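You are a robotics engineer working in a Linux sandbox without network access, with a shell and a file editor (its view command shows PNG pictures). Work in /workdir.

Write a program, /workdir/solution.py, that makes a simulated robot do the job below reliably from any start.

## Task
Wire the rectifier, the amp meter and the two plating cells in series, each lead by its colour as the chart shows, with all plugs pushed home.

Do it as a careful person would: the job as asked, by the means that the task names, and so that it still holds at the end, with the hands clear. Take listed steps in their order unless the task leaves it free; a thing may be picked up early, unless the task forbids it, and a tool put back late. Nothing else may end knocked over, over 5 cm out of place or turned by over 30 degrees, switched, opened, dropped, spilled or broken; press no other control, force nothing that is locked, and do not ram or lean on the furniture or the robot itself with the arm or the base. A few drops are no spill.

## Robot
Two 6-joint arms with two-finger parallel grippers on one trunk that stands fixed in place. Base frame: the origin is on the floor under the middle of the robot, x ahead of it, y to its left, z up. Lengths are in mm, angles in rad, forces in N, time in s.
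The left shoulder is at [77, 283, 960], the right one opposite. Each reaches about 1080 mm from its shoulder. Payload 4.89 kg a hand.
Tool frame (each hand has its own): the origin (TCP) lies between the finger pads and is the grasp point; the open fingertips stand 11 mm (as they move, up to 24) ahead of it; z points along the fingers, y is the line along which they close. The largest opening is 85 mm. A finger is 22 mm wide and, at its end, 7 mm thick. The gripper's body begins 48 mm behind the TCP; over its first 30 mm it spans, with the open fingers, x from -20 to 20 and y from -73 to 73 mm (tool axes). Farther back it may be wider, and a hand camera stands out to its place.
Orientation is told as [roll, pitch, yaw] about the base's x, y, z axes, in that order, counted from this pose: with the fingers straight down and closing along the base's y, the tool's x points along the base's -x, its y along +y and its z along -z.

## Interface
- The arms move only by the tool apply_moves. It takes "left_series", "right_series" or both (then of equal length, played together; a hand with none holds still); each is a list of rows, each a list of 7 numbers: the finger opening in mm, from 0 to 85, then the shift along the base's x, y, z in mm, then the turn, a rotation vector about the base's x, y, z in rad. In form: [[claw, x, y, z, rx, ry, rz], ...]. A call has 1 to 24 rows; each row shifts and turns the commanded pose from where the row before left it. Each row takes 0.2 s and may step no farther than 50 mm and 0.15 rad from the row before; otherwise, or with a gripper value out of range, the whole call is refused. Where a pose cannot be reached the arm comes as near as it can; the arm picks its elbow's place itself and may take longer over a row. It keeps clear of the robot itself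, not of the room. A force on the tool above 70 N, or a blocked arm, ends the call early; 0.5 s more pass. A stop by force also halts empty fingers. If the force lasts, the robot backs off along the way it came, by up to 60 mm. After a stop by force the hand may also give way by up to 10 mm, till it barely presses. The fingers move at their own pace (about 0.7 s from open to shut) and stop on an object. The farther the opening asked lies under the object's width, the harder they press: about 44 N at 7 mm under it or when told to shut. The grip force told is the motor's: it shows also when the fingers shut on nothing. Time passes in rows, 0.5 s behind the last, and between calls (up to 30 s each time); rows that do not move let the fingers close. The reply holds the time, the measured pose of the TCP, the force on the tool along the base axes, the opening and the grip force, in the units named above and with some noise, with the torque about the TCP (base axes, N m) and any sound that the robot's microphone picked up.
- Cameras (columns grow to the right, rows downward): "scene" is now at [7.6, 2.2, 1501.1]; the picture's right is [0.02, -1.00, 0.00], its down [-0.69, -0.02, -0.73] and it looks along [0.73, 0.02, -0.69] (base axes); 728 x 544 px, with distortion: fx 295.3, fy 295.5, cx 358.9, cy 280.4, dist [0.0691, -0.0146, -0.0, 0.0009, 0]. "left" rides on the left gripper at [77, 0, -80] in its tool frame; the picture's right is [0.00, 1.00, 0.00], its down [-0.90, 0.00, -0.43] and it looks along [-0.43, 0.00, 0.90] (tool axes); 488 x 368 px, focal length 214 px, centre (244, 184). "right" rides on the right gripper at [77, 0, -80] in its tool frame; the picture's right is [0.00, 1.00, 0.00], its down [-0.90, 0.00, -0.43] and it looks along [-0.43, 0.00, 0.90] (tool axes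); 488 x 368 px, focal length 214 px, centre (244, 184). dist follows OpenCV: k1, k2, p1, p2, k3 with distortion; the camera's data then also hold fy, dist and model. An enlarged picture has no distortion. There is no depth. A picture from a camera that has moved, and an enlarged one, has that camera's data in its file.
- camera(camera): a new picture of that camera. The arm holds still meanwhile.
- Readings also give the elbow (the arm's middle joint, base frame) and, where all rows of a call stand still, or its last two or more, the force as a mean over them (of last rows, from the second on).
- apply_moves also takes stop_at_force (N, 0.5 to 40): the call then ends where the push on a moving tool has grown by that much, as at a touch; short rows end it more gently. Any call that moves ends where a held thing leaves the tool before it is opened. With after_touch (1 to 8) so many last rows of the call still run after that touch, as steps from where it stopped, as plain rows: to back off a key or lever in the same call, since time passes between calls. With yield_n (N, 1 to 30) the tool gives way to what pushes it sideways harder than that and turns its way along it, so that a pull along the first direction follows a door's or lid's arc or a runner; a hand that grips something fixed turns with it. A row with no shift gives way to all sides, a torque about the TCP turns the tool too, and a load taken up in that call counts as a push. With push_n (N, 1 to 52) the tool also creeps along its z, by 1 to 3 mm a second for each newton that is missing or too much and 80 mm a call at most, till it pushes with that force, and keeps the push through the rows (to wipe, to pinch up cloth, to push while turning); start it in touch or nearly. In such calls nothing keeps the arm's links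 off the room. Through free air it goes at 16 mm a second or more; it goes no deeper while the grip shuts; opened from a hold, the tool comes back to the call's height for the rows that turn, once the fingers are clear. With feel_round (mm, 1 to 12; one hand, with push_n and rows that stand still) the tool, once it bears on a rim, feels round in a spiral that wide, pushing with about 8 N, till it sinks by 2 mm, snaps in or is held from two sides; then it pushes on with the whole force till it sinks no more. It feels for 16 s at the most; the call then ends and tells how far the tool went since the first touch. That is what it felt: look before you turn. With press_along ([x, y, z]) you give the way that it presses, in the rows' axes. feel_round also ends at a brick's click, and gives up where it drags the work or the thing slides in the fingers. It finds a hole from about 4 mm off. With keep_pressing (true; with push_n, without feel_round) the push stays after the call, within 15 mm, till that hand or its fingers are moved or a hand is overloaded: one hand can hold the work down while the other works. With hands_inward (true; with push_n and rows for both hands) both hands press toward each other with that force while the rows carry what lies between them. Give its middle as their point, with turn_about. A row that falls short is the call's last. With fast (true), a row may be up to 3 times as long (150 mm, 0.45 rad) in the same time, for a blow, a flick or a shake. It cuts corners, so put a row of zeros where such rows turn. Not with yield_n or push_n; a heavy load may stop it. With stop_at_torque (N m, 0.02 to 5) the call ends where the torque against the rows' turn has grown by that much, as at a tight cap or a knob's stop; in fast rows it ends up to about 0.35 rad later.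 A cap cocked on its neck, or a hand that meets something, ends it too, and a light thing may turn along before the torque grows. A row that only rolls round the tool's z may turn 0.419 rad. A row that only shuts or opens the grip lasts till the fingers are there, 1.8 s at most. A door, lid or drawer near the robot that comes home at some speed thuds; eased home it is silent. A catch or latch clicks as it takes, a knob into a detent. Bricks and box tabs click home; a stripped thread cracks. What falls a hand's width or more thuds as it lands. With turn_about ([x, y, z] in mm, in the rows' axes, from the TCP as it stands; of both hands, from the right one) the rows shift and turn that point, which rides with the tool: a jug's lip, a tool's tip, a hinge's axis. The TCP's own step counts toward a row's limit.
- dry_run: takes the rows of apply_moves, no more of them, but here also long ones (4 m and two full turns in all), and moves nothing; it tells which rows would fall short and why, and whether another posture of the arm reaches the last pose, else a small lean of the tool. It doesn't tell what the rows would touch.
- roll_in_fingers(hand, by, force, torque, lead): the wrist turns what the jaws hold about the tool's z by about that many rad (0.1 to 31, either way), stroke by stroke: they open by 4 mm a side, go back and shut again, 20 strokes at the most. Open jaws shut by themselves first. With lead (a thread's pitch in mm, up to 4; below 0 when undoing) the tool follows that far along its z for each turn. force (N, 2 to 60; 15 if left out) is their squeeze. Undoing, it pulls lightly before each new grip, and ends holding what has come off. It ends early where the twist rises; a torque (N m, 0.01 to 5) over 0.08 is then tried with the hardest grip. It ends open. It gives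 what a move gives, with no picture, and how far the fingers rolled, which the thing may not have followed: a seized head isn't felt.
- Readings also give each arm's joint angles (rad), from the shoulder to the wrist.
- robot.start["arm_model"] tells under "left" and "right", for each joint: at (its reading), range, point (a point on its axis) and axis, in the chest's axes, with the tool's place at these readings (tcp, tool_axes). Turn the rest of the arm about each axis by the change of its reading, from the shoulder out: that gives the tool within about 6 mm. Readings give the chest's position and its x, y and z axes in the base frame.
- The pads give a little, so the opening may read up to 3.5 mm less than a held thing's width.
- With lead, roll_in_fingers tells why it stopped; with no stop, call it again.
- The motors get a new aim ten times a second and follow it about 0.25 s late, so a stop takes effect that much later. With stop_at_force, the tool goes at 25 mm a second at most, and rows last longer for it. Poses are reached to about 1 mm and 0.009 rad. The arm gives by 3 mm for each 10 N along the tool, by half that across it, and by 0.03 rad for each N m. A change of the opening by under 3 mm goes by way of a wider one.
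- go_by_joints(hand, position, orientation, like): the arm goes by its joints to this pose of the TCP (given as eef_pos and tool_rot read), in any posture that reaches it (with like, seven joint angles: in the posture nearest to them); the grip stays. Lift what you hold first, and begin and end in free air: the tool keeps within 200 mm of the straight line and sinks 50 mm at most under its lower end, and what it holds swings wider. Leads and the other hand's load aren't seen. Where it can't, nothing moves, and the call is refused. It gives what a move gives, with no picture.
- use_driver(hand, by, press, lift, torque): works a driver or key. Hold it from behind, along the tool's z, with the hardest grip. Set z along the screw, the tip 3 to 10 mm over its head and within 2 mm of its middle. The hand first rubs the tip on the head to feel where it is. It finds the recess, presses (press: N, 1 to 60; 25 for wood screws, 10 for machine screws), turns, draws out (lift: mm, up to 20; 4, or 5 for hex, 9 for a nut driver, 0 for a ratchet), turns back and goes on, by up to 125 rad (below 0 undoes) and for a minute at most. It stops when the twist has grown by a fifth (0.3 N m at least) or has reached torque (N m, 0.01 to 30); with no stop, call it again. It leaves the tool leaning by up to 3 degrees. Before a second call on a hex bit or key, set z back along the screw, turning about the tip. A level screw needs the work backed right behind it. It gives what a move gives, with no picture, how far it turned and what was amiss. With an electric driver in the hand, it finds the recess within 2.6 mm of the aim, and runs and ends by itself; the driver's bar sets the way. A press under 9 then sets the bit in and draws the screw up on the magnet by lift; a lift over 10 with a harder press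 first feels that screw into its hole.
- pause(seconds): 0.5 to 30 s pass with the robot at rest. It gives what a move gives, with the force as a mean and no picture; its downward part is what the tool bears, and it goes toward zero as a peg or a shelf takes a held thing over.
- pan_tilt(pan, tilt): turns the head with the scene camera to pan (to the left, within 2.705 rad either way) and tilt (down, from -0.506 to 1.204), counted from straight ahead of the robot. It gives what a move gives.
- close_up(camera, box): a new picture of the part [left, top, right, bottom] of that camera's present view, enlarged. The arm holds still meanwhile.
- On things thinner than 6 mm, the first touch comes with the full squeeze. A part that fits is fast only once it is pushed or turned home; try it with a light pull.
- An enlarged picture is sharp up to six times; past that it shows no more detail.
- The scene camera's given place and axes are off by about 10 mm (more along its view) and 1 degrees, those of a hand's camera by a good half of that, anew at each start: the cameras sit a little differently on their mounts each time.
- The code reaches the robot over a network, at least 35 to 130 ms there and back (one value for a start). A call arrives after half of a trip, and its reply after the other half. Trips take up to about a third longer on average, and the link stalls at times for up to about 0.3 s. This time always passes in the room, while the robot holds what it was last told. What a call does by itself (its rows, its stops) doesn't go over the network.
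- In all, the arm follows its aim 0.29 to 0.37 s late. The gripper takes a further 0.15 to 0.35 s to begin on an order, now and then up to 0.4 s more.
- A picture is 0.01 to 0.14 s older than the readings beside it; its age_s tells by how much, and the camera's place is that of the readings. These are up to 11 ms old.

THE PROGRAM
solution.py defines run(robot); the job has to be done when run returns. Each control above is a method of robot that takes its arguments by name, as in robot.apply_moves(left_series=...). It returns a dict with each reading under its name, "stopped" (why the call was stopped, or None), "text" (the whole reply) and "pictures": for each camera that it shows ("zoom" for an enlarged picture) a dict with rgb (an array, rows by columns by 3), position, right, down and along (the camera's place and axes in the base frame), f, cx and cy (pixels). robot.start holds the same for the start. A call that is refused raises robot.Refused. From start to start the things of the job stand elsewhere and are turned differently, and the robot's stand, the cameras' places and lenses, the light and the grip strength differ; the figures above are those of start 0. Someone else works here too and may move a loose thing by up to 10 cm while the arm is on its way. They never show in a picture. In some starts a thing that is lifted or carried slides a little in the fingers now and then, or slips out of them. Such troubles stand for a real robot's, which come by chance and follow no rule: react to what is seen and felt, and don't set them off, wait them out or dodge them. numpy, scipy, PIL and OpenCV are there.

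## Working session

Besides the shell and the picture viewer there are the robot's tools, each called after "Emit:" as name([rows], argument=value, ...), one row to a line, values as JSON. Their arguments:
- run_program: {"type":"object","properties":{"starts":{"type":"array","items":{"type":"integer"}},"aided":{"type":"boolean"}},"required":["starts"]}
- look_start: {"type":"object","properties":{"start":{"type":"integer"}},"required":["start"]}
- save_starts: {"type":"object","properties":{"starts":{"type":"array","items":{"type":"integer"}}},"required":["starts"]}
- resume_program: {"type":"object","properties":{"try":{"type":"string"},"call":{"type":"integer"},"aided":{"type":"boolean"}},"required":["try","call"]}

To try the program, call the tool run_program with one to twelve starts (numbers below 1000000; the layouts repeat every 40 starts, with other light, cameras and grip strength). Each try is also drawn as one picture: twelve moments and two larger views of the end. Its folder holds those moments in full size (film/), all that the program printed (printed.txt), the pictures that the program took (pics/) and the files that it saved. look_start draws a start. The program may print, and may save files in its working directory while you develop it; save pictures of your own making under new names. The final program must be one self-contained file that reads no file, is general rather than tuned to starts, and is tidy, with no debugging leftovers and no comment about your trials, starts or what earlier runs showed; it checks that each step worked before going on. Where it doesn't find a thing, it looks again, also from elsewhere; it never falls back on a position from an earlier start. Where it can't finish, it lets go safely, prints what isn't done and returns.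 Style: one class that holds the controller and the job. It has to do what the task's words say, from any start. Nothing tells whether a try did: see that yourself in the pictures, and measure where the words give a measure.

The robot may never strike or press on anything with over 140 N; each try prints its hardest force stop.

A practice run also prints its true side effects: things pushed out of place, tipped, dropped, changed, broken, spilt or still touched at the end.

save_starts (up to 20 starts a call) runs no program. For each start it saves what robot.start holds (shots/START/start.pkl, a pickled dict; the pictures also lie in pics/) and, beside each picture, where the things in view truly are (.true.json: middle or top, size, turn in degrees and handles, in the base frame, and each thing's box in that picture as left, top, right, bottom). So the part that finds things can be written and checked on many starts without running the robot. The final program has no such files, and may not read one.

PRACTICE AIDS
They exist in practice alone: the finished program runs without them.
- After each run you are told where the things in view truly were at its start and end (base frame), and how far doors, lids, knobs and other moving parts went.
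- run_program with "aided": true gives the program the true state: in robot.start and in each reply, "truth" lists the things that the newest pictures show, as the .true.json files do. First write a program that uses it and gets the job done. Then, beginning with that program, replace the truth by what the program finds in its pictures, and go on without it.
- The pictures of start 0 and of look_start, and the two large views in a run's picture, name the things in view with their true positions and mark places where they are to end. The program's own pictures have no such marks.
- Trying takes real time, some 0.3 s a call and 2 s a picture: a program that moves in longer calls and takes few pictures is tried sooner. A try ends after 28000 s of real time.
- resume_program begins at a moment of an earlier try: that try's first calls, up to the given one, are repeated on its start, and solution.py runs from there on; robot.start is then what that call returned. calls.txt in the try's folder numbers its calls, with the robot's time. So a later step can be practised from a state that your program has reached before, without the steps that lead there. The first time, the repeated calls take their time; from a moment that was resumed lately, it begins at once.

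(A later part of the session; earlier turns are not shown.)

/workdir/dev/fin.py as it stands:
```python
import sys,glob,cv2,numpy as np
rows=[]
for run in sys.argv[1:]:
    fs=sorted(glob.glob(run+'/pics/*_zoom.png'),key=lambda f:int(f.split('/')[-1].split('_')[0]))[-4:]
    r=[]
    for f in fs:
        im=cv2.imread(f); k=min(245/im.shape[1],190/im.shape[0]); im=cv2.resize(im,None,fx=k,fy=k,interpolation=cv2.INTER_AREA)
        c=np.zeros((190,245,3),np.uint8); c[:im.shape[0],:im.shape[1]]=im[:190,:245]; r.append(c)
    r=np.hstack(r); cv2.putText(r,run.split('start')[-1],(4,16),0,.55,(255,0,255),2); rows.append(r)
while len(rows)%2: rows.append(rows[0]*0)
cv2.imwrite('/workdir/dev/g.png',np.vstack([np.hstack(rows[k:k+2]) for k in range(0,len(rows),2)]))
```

View /workdir/dev/m5018.png

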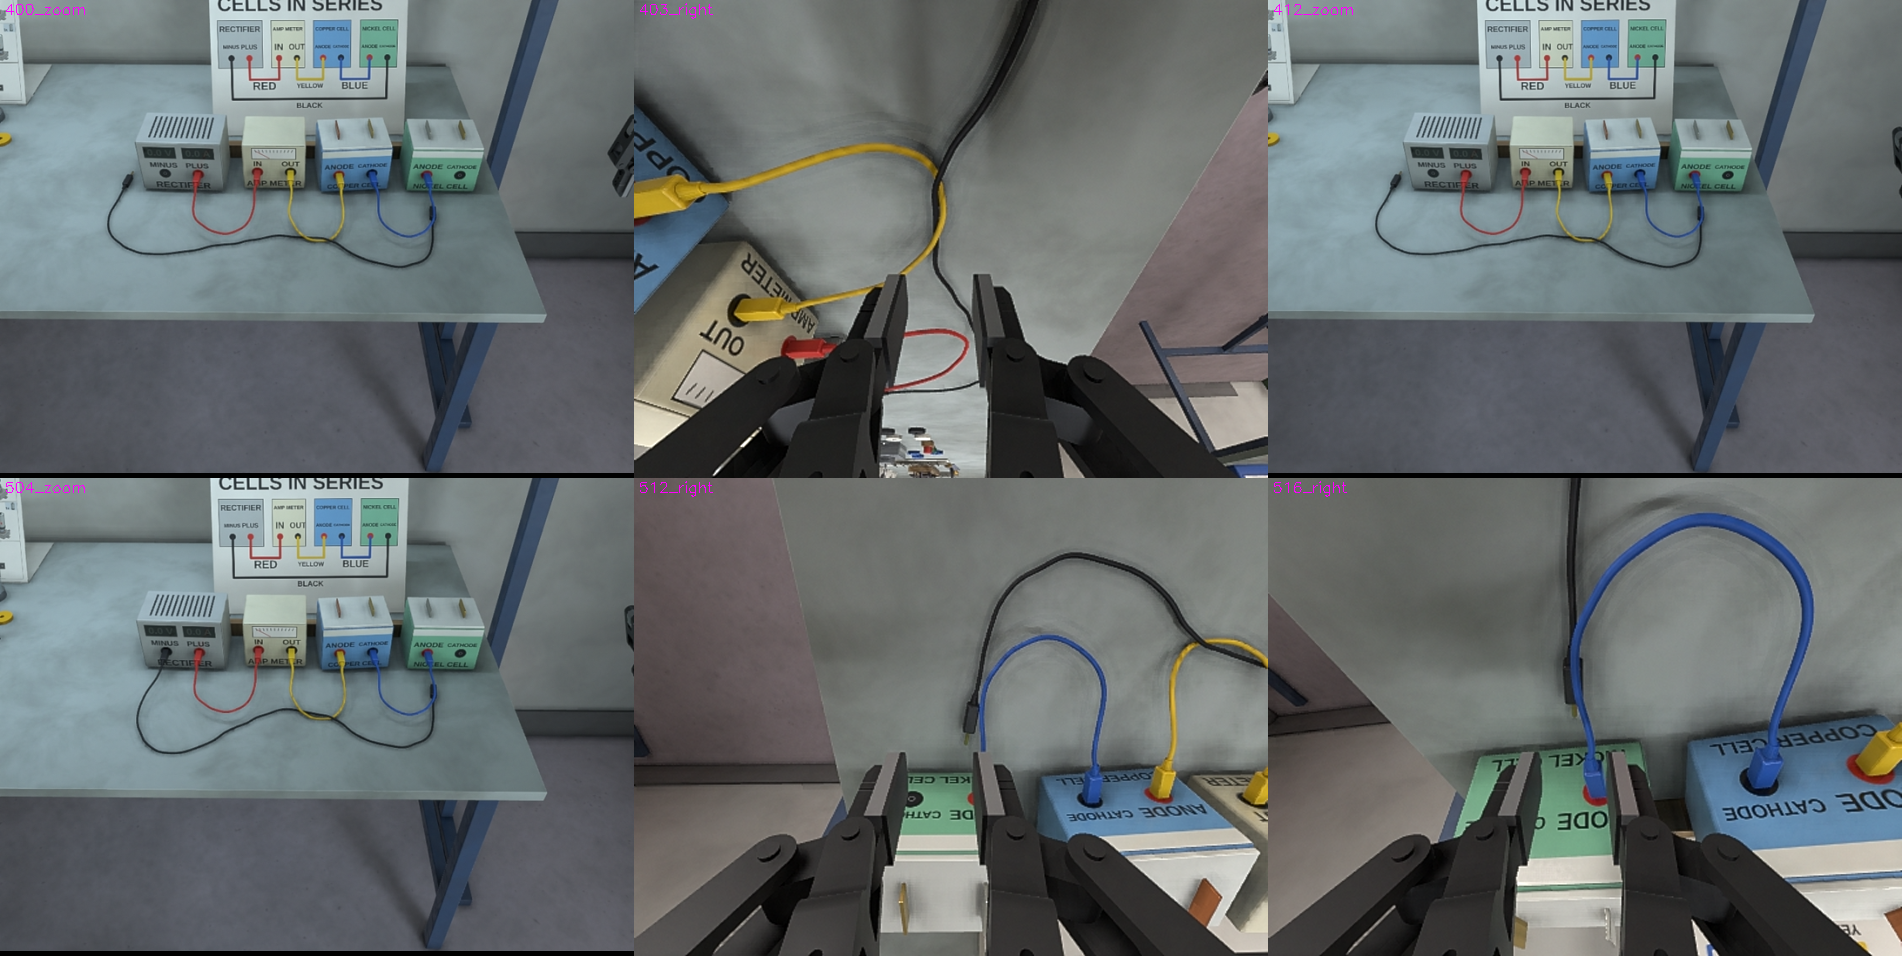

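Emit:
run_program(starts=[5001,5004,5008,5011,5014,5017,5020,5023,5026,5030,5035,5039])

```text
start 5001: the program ran to its end; ended at 884 s after 482 calls; force stops 0; side effects: none; picture: runs/056_start5001/film.png
truly, at the start (base frame, mm): red lead middle [731.0, 200.0, 743.0]; red plug middle [812.0, 259.0, 746.0], turned -84.0 degrees; red plug middle [827.0, 165.0, 746.0], turned -82.0 degrees; yellow lead middle [620.0, -38.0, 746.0]; yellow plug middle [712.0, 7.0, 746.0], turned -92.0 degrees; yellow plug middle [707.0, -89.0, 746.0], turned -92.0 degrees; blue lead middle [673.0, -258.0, 743.0]; blue plug middle [747.0, -188.0, 746.0], turned -74.0 degrees; blue plug middle [772.0, -280.0, 746.0], turned -74.0 degrees; black lead middle [643.0, -87.0, 743.0]; black plug middle [803.0, 206.0, 746.0], turned -91.0 degrees; black plug middle [774.0, -393.0, 746.0], turned -93.0 degrees; nickel cell middle [915.0, -319.0, 801.0], turned -95.0 degrees
truly, at the end (base frame, mm): red lead middle [778.0, 68.0, 769.0]; red plug middle [868.0, 130.0, 785.0], turned -86.0 degrees; red plug middle [860.0, 16.0, 785.0], turned -81.0 degrees; yellow lead middle [783.0, -93.0, 773.0]; yellow plug middle [870.0, -47.0, 785.0], turned -81.0 degrees; yellow plug middle [873.0, -126.0, 785.0], turned -90.0 degrees; blue lead middle [784.0, -238.0, 774.0]; blue plug middle [873.0, -190.0, 785.0], turned -90.0 degrees; blue plug middle [871.0, -288.0, 785.0], turned -90.0 degrees; black lead middle [694.0, -87.0, 752.0]; black plug middle [864.0, 193.0, 785.0], turned -86.0 degrees; black plug middle [871.0, -352.0, 785.0], turned -90.0 degrees
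All plugs are home.

start 5004: the program ran to its end; ended at 960 s after 555 calls; force stops 0; side effects: none; picture: runs/056_start5004/film.png
truly, at the start (base frame, mm): red lead middle [612.0, 161.0, 744.0]; red plug middle [687.0, 229.0, 746.0], turned -75.0 degrees; red plug middle [710.0, 137.0, 746.0], turned -77.0 degrees; yellow lead middle [629.0, 47.0, 743.0]; yellow plug middle [730.0, 54.0, 746.0], turned -114.0 degrees; yellow plug middle [691.0, -33.0, 746.0], turned -114.0 degrees; blue lead middle [665.0, -208.0, 743.0]; blue plug middle [718.0, -123.0, 746.0], turned -60.0 degrees; blue plug middle [766.0, -205.0, 746.0], turned -60.0 degrees; black lead middle [597.0, 34.0, 743.0]; black plug middle [753.0, 329.0, 746.0], turned -90.0 degrees; black plug middle [737.0, -270.0, 746.0], turned -92.0 degrees; rectifier middle [861.0, 211.0, 799.0], turned -90.0 degrees; amp meter middle [872.0, 42.0, 794.0], turned -88.0 degrees; nickel cell middle [875.0, -280.0, 801.0], turned -86.0 degrees
truly, at the end (base frame, mm): red lead middle [720.0, 116.0, 768.0]; red plug middle [800.0, 178.0, 785.0], turned -89.0 degrees; red plug middle [812.0, 71.0, 785.0], turned -87.0 degrees; yellow lead middle [729.0, -36.0, 772.0]; yellow plug middle [815.0, 7.0, 785.0], turned -87.0 degrees; yellow plug middle [820.0, -75.0, 785.0], turned -93.0 degrees; blue lead middle [730.0, -194.0, 773.0]; blue plug middle [816.0, -139.0, 785.0], turned -94.0 degrees; blue plug middle [818.0, -250.0, 785.0], turned -88.0 degrees; black lead middle [687.0, -24.0, 755.0]; black plug middle [800.0, 242.0, 785.0], turned -90.0 degrees; black plug middle [820.0, -314.0, 785.0], turned -88.0 degrees
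yellow lead at the copper cell: the fingers did not get round the plug
All plugs are home.

start 5008: the program ran to its end; ended at 791 s after 453 calls; force stops 0; side effects: none; picture: runs/056_start5008/film.png
truly, at the start (base frame, mm): red lead middle [598.0, 195.0, 743.0]; red plug middle [668.0, 268.0, 746.0], turned -72.0 degrees; red plug middle [697.0, 178.0, 746.0], turned -72.0 degrees; yellow lead middle [538.0, 102.0, 743.0]; yellow plug middle [608.0, 175.0, 746.0], turned -72.0 degrees; yellow plug middle [638.0, 84.0, 746.0], turned -72.0 degrees; blue lead middle [582.0, -145.0, 743.0]; blue plug middle [642.0, -64.0, 746.0], turned -64.0 degrees; blue plug middle [683.0, -149.0, 746.0], turned -64.0 degrees; black lead middle [513.0, 86.0, 741.0]; black plug middle [638.0, 396.0, 746.0], turned -86.0 degrees; black plug middle [680.0, -203.0, 746.0], turned -86.0 degrees; nickel cell middle [817.0, -196.0, 801.0], turned -106.0 degrees
truly, at the end (base frame, mm): red lead middle [685.0, 229.0, 773.0]; red plug middle [773.0, 283.0, 785.0], turned -90.0 degrees; red plug middle [773.0, 175.0, 785.0], turned -90.0 degrees; yellow lead middle [685.0, 65.0, 773.0]; yellow plug middle [773.0, 111.0, 785.0], turned -90.0 degrees; yellow plug middle [773.0, 19.0, 785.0], turned -90.0 degrees; blue lead middle [683.0, -87.0, 773.0]; blue plug middle [773.0, -45.0, 785.0], turned -90.0 degrees; blue plug middle [768.0, -150.0, 785.0], turned -105.0 degrees; black lead middle [588.0, 85.0, 752.0]; black plug middle [773.0, 347.0, 785.0], turned -91.0 degrees; black plug middle [751.0, -212.0, 785.0], turned -105.0 degrees; rectifier middle [835.0, 315.0, 799.0], turned -90.0 degrees; nickel cell middle [820.0, -197.0, 801.0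], turned -105.0 degrees
All plugs are home.

start 5011: the program ran to its end; ended at 975 s after 598 calls; force stops 0; side effects: none; picture: runs/056_start5011/film.png
truly, at the start (base frame, mm): red lead middle [624.0, 128.0, 743.0]; red plug middle [721.0, 157.0, 746.0], turned -101.0 degrees; red plug middle [702.0, 64.0, 746.0], turned -101.0 degrees; yellow lead middle [611.0, 10.0, 743.0]; yellow plug middle [713.0, 9.0, 746.0], turned -119.0 degrees; yellow plug middle [667.0, -75.0, 746.0], turned -119.0 degrees; blue lead middle [631.0, -260.0, 743.0]; blue plug middle [724.0, -220.0, 746.0], turned -94.0 degrees; blue plug middle [716.0, -315.0, 746.0], turned -95.0 degrees; black lead middle [560.0, 3.0, 735.0]; black plug middle [641.0, 327.0, 746.0], turned -79.0 degrees; black plug middle [764.0, -260.0, 746.0], turned -78.0 degrees; nickel cell middle [863.0, -314.0, 801.0], turned -92.0 degrees; copper cell middle [878.0, -155.0, 801.0], turned -88.0 degrees
truly, at the end (base frame, mm): red lead middle [734.0, 90.0, 771.0]; red plug middle [821.0, 137.0, 785.0], turned -88.0 degrees; red plug middle [823.0, 42.0, 785.0], turned -90.0 degrees; yellow lead middle [733.0, -73.0, 773.0]; yellow plug middle [823.0, -22.0, 785.0], turned -90.0 degrees; yellow plug middle [820.0, -124.0, 785.0], turned -89.0 degrees; blue lead middle [726.0, -232.0, 769.0]; blue plug middle [821.0, -188.0, 785.0], turned -89.0 degrees; blue plug middle [805.0, -281.0, 785.0], turned -92.0 degrees; black lead middle [638.0, -55.0, 752.0]; black plug middle [819.0, 201.0, 785.0], turned -88.0 degrees; black plug middle [803.0, -344.0, 785.0], turned -93.0 degrees; nickel cell middle [866.0, -315.0, 801.0], turned -92.0 degrees
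black lead at the nickel cell: the plug has moved
black lead at the nickel cell: the plug or its lead was held back
All plugs are home.

start 5014: the program ran to its end; ended at 848 s after 457 calls; force stops 0; side effects: none; picture: runs/056_start5014/film.png
truly, at the start (base frame, mm): red lead middle [684.0, 248.0, 744.0]; red plug middle [774.0, 275.0, 746.0], turned -103.0 degrees; red plug middle [771.0, 190.0, 746.0], turned -100.0 degrees; yellow lead middle [689.0, 23.0, 743.0]; yellow plug middle [780.0, 67.0, 746.0], turned -93.0 degrees; yellow plug middle [776.0, -29.0, 746.0], turned -93.0 degrees; blue lead middle [656.0, -151.0, 744.0]; blue plug middle [718.0, -73.0, 746.0], turned -66.0 degrees; blue plug middle [758.0, -159.0, 746.0], turned -68.0 degrees; black lead middle [655.0, 23.0, 743.0]; black plug middle [813.0, 318.0, 746.0], turned -94.0 degrees; black plug middle [795.0, -283.0, 746.0], turned -93.0 degrees
truly, at the end (base frame, mm): red lead middle [778.0, 179.0, 764.0]; red plug middle [859.0, 235.0, 785.0], turned -92.0 degrees; red plug middle [866.0, 126.0, 785.0], turned -85.0 degrees; yellow lead middle [776.0, 14.0, 773.0]; yellow plug middle [871.0, 63.0, 785.0], turned -85.0 degrees; yellow plug middle [858.0, -28.0, 785.0], turned -84.0 degrees; blue lead middle [779.0, -139.0, 764.0]; blue plug middle [864.0, -92.0, 785.0], turned -85.0 degrees; blue plug middle [864.0, -190.0, 785.0], turned -93.0 degrees; black lead middle [756.0, -3.0, 753.0]; black plug middle [862.0, 299.0, 785.0], turned -93.0 degrees; black plug middle [861.0, -254.0, 785.0], turned -93.0 degrees
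All plugs are home.

start 5017: the program ran to its end; ended at 765 s after 451 calls; force stops 0; side effects: none; picture: runs/056_start5017/film.png
truly, at the start (base frame, mm): red lead middle [615.0, 141.0, 743.0]; red plug middle [714.0, 160.0, 746.0], turned -107.0 degrees; red plug middle [686.0, 69.0, 746.0], turned -107.0 degrees; yellow lead middle [568.0, -43.0, 743.0]; yellow plug middle [659.0, 3.0, 746.0], turned -91.0 degrees; yellow plug middle [656.0, -93.0, 746.0], turned -91.0 degrees; blue lead middle [592.0, -257.0, 743.0]; blue plug middle [652.0, -175.0, 746.0], turned -64.0 degrees; blue plug middle [694.0, -260.0, 746.0], turned -64.0 degrees; black lead middle [519.0, -46.0, 742.0]; black plug middle [681.0, 245.0, 746.0], turned -93.0 degrees; black plug middle [648.0, -354.0, 746.0], turned -93.0 degrees; rectifier middle [833.0, 222.0, 799.0], turned -90.0 degrees; amp meter middle [835.0, 45.0, 794.0], turned -90.0 degrees
truly, at the end (base frame, mm): red lead middle [685.0, 134.0, 774.0]; red plug middle [771.0, 190.0, 785.0], turned -90.0 degrees; red plug middle [773.0, 77.0, 785.0], turned -90.0 degrees; yellow lead middle [674.0, -33.0, 773.0]; yellow plug middle [773.0, 13.0, 785.0], turned -90.0 degrees; yellow plug middle [750.0, -86.0, 785.0], turned -87.0 degrees; blue lead middle [676.0, -205.0, 773.0]; blue plug middle [753.0, -150.0, 785.0], turned -87.0 degrees; blue plug middle [773.0, -248.0, 785.0], turned -90.0 degrees; black lead middle [614.0, -39.0, 752.0]; black plug middle [771.0, 254.0, 785.0], turned -90.0 degrees; black plug middle [773.0, -312.0, 785.0], turned -90.0 degrees; nickel cell middle [835.0, -280.0, 801.0], turned -90.0 degrees; rectifier middle [833.0, 222.0, 799.0], turned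 -90.0 degrees; carbon pad middle [790.0, 645.0, 744.0], turned -90.0 degrees
All plugs are home.

start 5020: the program ran to its end; ended at 833 s after 495 calls; force stops 0; side effects: none; picture: runs/056_start5020/film.png
truly, at the start (base frame, mm): red lead middle [608.0, 234.0, 743.0]; red plug middle [680.0, 306.0, 746.0], turned -73.0 degrees; red plug middle [707.0, 215.0, 746.0], turned -73.0 degrees; yellow lead middle [511.0, 139.0, 743.0]; yellow plug middle [606.0, 177.0, 746.0], turned -96.0 degrees; yellow plug middle [595.0, 82.0, 746.0], turned -96.0 degrees; blue lead middle [589.0, -74.0, 743.0]; blue plug middle [676.0, -23.0, 746.0], turned -87.0 degrees; blue plug middle [681.0, -118.0, 746.0], turned -87.0 degrees; black lead middle [479.0, 94.0, 666.0]; black plug middle [620.0, 361.0, 748.0], turned -75.0 degrees; black plug middle [577.0, -204.0, 748.0], turned -118.0 degrees; rectifier middle [835.0, 315.0, 799.0], turned -90.0 degrees; amp meter middle [826.0, 143.0, 794.0], turned -93.0 degrees
truly, at the end (base frame, mm): red lead middle [685.0, 229.0, 774.0]; red plug middle [773.0, 283.0, 785.0], turned -90.0 degrees; red plug middle [773.0, 175.0, 785.0], turned -90.0 degrees; yellow lead middle [685.0, 67.0, 773.0]; yellow plug middle [773.0, 111.0, 785.0], turned -90.0 degrees; yellow plug middle [773.0, 24.0, 785.0], turned -89.0 degrees; blue lead middle [681.0, -86.0, 773.0]; blue plug middle [773.0, -40.0, 785.0], turned -90.0 degrees; blue plug middle [765.0, -135.0, 785.0], turned -89.0 degrees; black lead middle [599.0, 90.0, 755.0]; black plug middle [773.0, 347.0, 785.0], turned -101.0 degrees; black plug middle [767.0, -199.0, 785.0], turned -89.0 degrees; rectifier middle [835.0, 315.0, 799.0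], turned -90.0 degrees
black lead at the nickel cell: another lead lies between the fingers
All plugs are home.

start 5023: the program ran to its end; ended at 927 s after 531 calls; force stops 0; side effects: none; picture: runs/056_start5023/film.png
truly, at the start (base frame, mm): red lead middle [666.0, 244.0, 744.0]; red plug middle [730.0, 318.0, 746.0], turned -72.0 degrees; red plug middle [771.0, 231.0, 746.0], turned -72.0 degrees; yellow lead middle [617.0, 83.0, 744.0]; yellow plug middle [712.0, 119.0, 746.0], turned -96.0 degrees; yellow plug middle [701.0, 31.0, 746.0], turned -93.0 degrees; blue lead middle [563.0, -86.0, 744.0]; blue plug middle [621.0, -3.0, 746.0], turned -62.0 degrees; blue plug middle [664.0, -89.0, 746.0], turned -63.0 degrees; black lead middle [638.0, 126.0, 743.0]; black plug middle [798.0, 421.0, 746.0], turned -82.0 degrees; black plug middle [756.0, -177.0, 746.0], turned -94.0 degrees; rectifier middle [867.0, 309.0, 799.0], turned -89.0 degrees; copper cell middle [868.0, -9.0, 801.0], turned -94.0 degrees; nickel cell middle [885.0, -180.0, 801.0], turned -90.0 degrees
truly, at the end (base frame, mm): red lead middle [728.0, 221.0, 767.0]; red plug middle [806.0, 276.0, 785.0], turned -89.0 degrees; red plug middle [822.0, 180.0, 785.0], turned -92.0 degrees; yellow lead middle [735.0, 72.0, 766.0]; yellow plug middle [819.0, 116.0, 785.0], turned -93.0 degrees; yellow plug middle [823.0, 23.0, 785.0], turned -90.0 degrees; blue lead middle [735.0, -93.0, 774.0]; blue plug middle [823.0, -40.0, 785.0], turned -90.0 degrees; blue plug middle [823.0, -148.0, 785.0], turned -90.0 degrees; black lead middle [692.0, 87.0, 755.0]; black plug middle [805.0, 340.0, 785.0], turned -89.0 degrees; black plug middle [823.0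, -212.0, 785.0], turned -90.0 degrees; rectifier middle [868.0, 309.0, 799.0], turned -89.0 degrees
All plugs are home.

start 5026: the program ran to its end; ended at 873 s after 516 calls; force stops 0; side effects: none; picture: runs/056_start5026/film.png
truly, at the start (base frame, mm): red lead middle [707.0, 25.0, 743.0]; red plug middle [798.0, 63.0, 746.0], turned -92.0 degrees; red plug middle [795.0, -32.0, 746.0], turned -92.0 degrees; yellow lead middle [629.0, -87.0, 743.0]; yellow plug middle [714.0, -31.0, 746.0], turned -85.0 degrees; yellow plug middle [723.0, -126.0, 746.0], turned -85.0 degrees; blue lead middle [646.0, -361.0, 743.0]; blue plug middle [699.0, -281.0, 746.0], turned -56.0 degrees; blue plug middle [751.0, -360.0, 746.0], turned -56.0 degrees; black lead middle [596.0, -100.0, 703.0]; black plug middle [790.0, 177.0, 746.0], turned -81.0 degrees; black plug middle [684.0, -411.0, 748.0], turned -101.0 degrees; nickel cell middle [917.0, -361.0, 801.0], turned -90.0 degrees
truly, at the end (base frame, mm): red lead middle [786.0, 37.0, 773.0]; red plug middle [873.0, 83.0, 785.0], turned -90.0 degrees; red plug middle [873.0, -24.0, 785.0], turned -89.0 degrees; yellow lead middle [779.0, -133.0, 773.0]; yellow plug middle [872.0, -87.0, 785.0], turned -90.0 degrees; yellow plug middle [863.0, -178.0, 785.0], turned -86.0 degrees; blue lead middle [776.0, -276.0, 773.0]; blue plug middle [867.0, -242.0, 785.0], turned -86.0 degrees; blue plug middle [859.0, -329.0, 785.0], turned -90.0 degrees; black lead middle [691.0, -109.0, 752.0]; black plug middle [873.0, 147.0, 785.0], turned -90.0 degrees; black plug middle [859.0, -392.0, 785.0], turned -91.0 degrees
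All plugs are home.

start 5030: the program ran to its end; ended at 821 s after 488 calls; force stops 0; side effects: none; picture: runs/056_start5030/film.png
truly, at the start (base frame, mm): red lead middle [576.0, 135.0, 743.0]; red plug middle [664.0, 187.0, 746.0], turned -88.0 degrees; red plug middle [668.0, 92.0, 746.0], turned -88.0 degrees; yellow lead middle [531.0, -105.0, 743.0]; yellow plug middle [581.0, -17.0, 746.0], turned -58.0 degrees; yellow plug middle [632.0, -98.0, 746.0], turned -58.0 degrees; blue lead middle [580.0, -290.0, 743.0]; blue plug middle [663.0, -242.0, 746.0], turned -83.0 degrees; blue plug middle [675.0, -336.0, 746.0], turned -83.0 degrees; black lead middle [486.0, -17.0, 684.0]; black plug middle [657.0, 251.0, 746.0], turned -86.0 degrees; black plug middle [564.0, -332.0, 748.0], turned -116.0 degrees; rectifier middle [811.0, 157.0, 799.0], turned -93.0 degrees; amp meter middle [821.0, -16.0, 794.0], turned -89.0 degrees
truly, at the end (base frame, mm): red lead middle [667.0, 70.0, 774.0]; red plug middle [747.0, 129.0, 785.0], turned -93.0 degrees; red plug middle [761.0, 14.0, 785.0], turned -89.0 degrees; yellow lead middle [677.0, -102.0, 773.0]; yellow plug middle [762.0, -50.0, 785.0], turned -89.0 degrees; yellow plug middle [767.0, -148.0, 785.0], turned -88.0 degrees; blue lead middle [683.0, -247.0, 773.0]; blue plug middle [769.0, -212.0, 785.0], turned -88.0 degrees; blue plug middle [773.0, -298.0, 785.0], turned -90.0 degrees; black lead middle [595.0, -75.0, 753.0]; black plug middle [751.0, 193.0, 785.0], turned -93.0 degrees; black plug middle [773.0, -362.0, 785.0], turned -90.0 degrees; nickel cell middle [835.0, -330.0, 801.0], turned -90.0 degrees; carbon pad middle [790.0, 595.0, 744.0],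 turned -90.0 degrees
All plugs are home.

start 5035: the program ran to its end; ended at 807 s after 452 calls; force stops 0; side effects: none; picture: runs/056_start5035/film.png
truly, at the start (base frame, mm): red lead middle [683.0, 141.0, 743.0]; red plug middle [779.0, 174.0, 746.0], turned -99.0 degrees; red plug middle [764.0, 80.0, 746.0], turned -99.0 degrees; yellow lead middle [654.0, -97.0, 743.0]; yellow plug middle [722.0, -22.0, 746.0], turned -71.0 degrees; yellow plug middle [754.0, -112.0, 746.0], turned -71.0 degrees; blue lead middle [637.0, -224.0, 743.0]; blue plug middle [712.0, -157.0, 746.0], turned -76.0 degrees; blue plug middle [736.0, -249.0, 746.0], turned -76.0 degrees; black lead middle [600.0, -92.0, 703.0]; black plug middle [741.0, 208.0, 746.0], turned -75.0 degrees; black plug middle [741.0, -387.0, 747.0], turned -103.0 degrees; nickel cell middle [905.0, -334.0, 801.0], turned -91.0 degrees; copper cell middle [922.0, -169.0, 801.0], turned -91.0 degrees
truly, at the end (base frame, mm): red lead middle [771.0, 74.0, 772.0]; red plug middle [841.0, 137.0, 785.0], turned -93.0 degrees; red plug middle [873.0, 27.0, 785.0], turned -90.0 degrees; yellow lead middle [780.0, -83.0, 773.0]; yellow plug middle [873.0, -37.0, 785.0], turned -90.0 degrees; yellow plug middle [864.0, -135.0, 785.0], turned -91.0 degrees; blue lead middle [768.0, -245.0, 773.0]; blue plug middle [863.0, -199.0, 785.0], turned -91.0 degrees; blue plug middle [849.0, -301.0, 785.0], turned -90.0 degrees; black lead middle [679.0, -72.0, 752.0]; black plug middle [845.0, 201.0, 785.0], turned -93.0 degrees; black plug middle [849.0, -364.0, 785.0], turned -92.0 degrees
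All plugs are home.

start 5039: the program ran to its end; ended at 909 s after 527 calls; force stops 0; side effects: none; picture: runs/056_start5039/film.png
truly, at the start (base frame, mm): red lead middle [646.0, 88.0, 743.0]; red plug middle [734.0, 138.0, 746.0], turned -88.0 degrees; red plug middle [737.0, 43.0, 746.0], turned -88.0 degrees; yellow lead middle [576.0, -81.0, 743.0]; yellow plug middle [627.0, 7.0, 746.0], turned -59.0 degrees; yellow plug middle [677.0, -75.0, 746.0], turned -59.0 degrees; blue lead middle [591.0, -302.0, 743.0]; blue plug middle [654.0, -223.0, 746.0], turned -67.0 degrees; blue plug middle [692.0, -311.0, 746.0], turned -67.0 degrees; black lead middle [666.0, -3.0, 743.0]; black plug middle [689.0, 293.0, 746.0], turned -82.0 degrees; black plug middle [774.0, -301.0, 746.0], turned -82.0 degrees; rectifier middle [865.0, 153.0, 799.0], turned -88.0 degrees; nickel cell middle [873.0, -325.0, 801.0], turned -92.0 degrees; copper cell middle [867.0, -160.0, 801.0], turned -90.0 degrees; amp meter middle [885.0, -5.0, 794.0], turned -90.0 degrees
truly, at the end (base frame, mm): red lead middle [726.0, 67.0, 773.0]; red plug middle [804.0, 120.0, 785.0], turned -88.0 degrees; red plug middle [823.0, 27.0, 785.0], turned -90.0 degrees; yellow lead middle [727.0, -79.0, 773.0]; yellow plug middle [823.0, -37.0, 785.0], turned -90.0 degrees; yellow plug middle [808.0, -128.0, 785.0], turned -90.0 degrees; blue lead middle [724.0, -243.0, 773.0]; blue plug middle [808.0, -192.0, 785.0], turned -91.0 degrees; blue plug middle [817.0, -292.0, 785.0], turned -92.0 degrees; black lead middle [718.0, -62.0, 752.0]; black plug middle [802.0, 184.0, 785.0], turned -89.0 degrees; black plug middle [815.0, -356.0, 785.0], turned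 -92.0 degrees; nickel cell middle [878.0, -325.0, 801.0], turned -92.0 degrees
All plugs are home.
```

```bash
cd /workdir && cmp solution.py dev/core_v10.py && cmp solution.py runs/056_start5039/solution.py && echo "solution = the version just run" && python dev/fin.py runs/056_start* && for d in runs/05[56]_start*; do grep -v "All plugs are home" $d/printed.txt | sed "s|^|${d##*start}: |"; done; grep -nE "open\(|pickle|truth|imwrite|imread" solution.py; grep -c "^class " solution.py
```

```text
solution = the version just run
5018: black lead at the nickel cell: the plug is not where it was seen
5004: yellow lead at the copper cell: the fingers did not get round the plug
5011: black lead at the nickel cell: the plug has moved
5011: black lead at the nickel cell: the plug or its lead was held back
5020: black lead at the nickel cell: another lead lies between the fingers
1
```

View /workdir/dev/g.png

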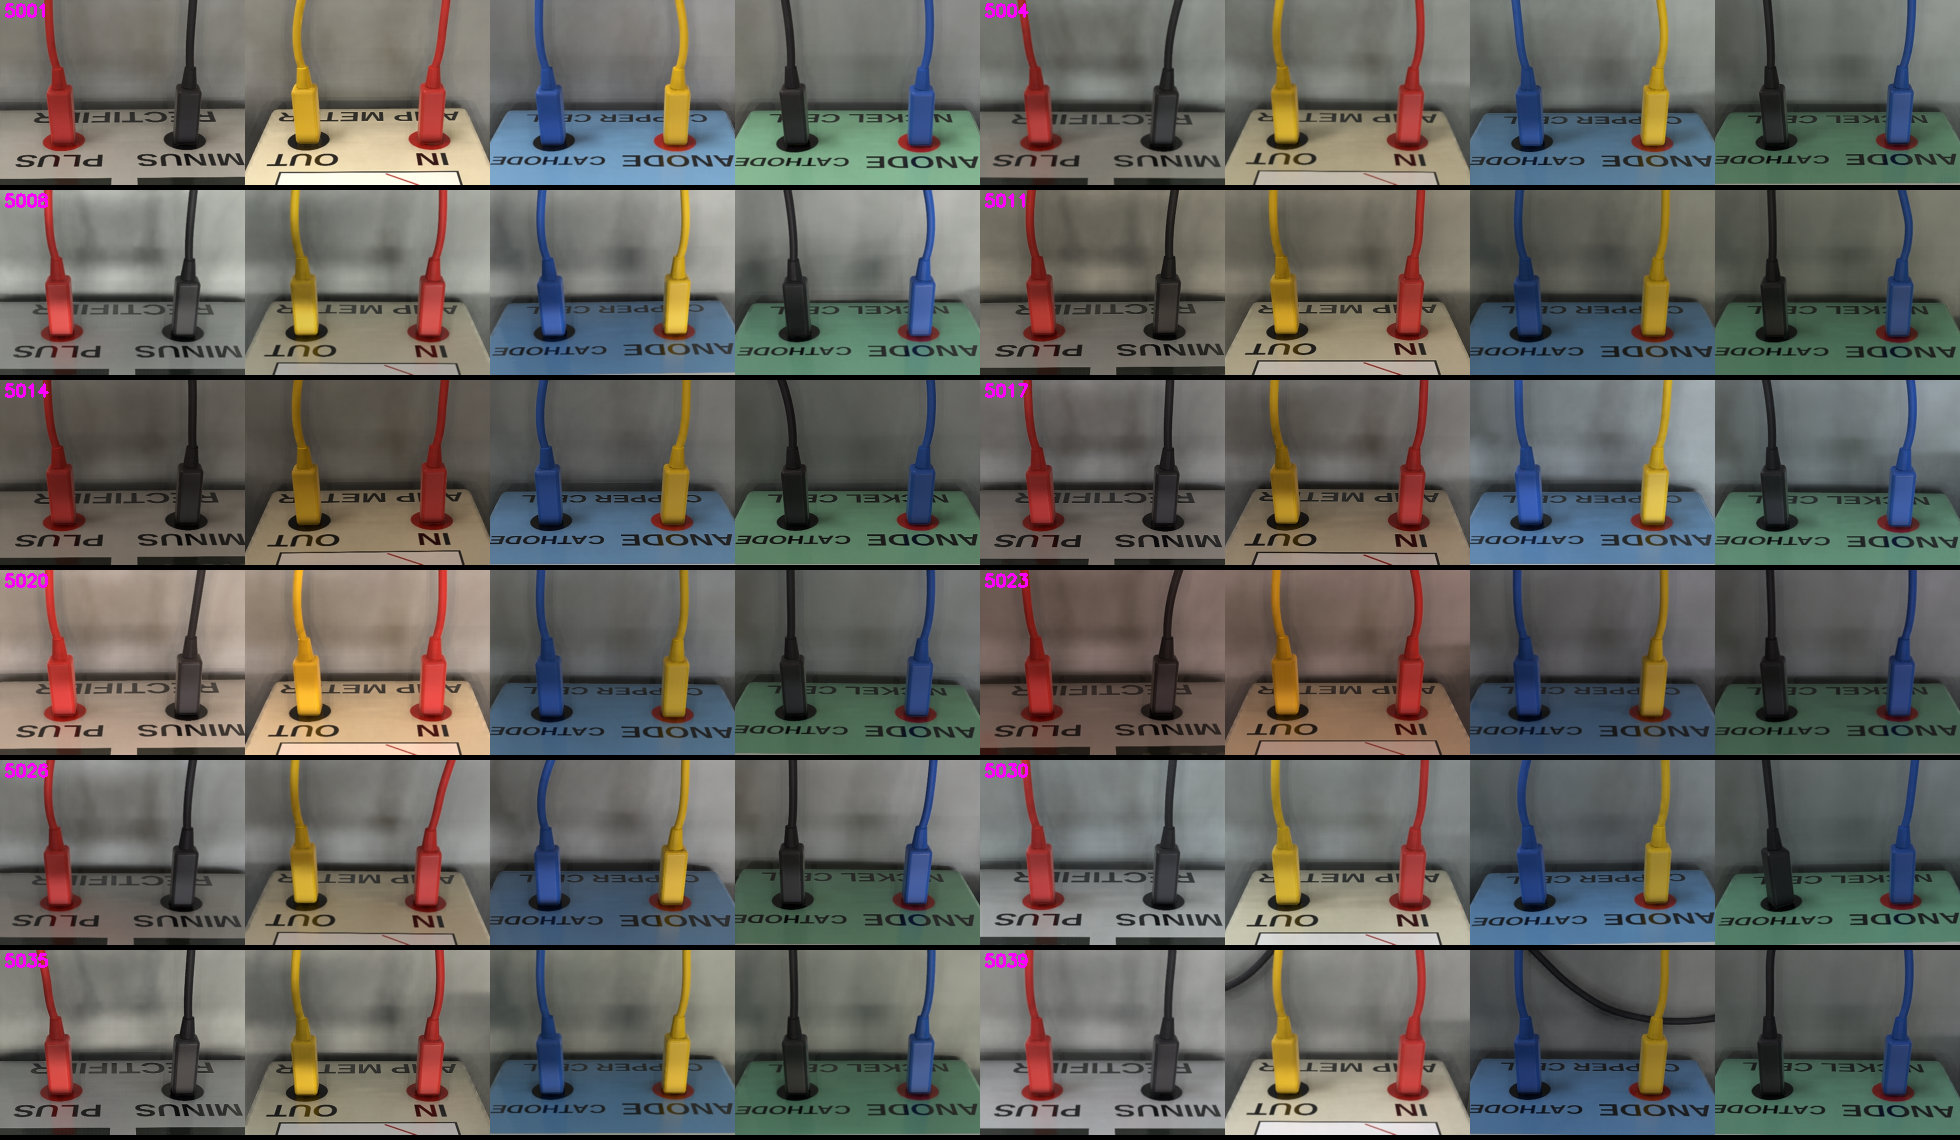

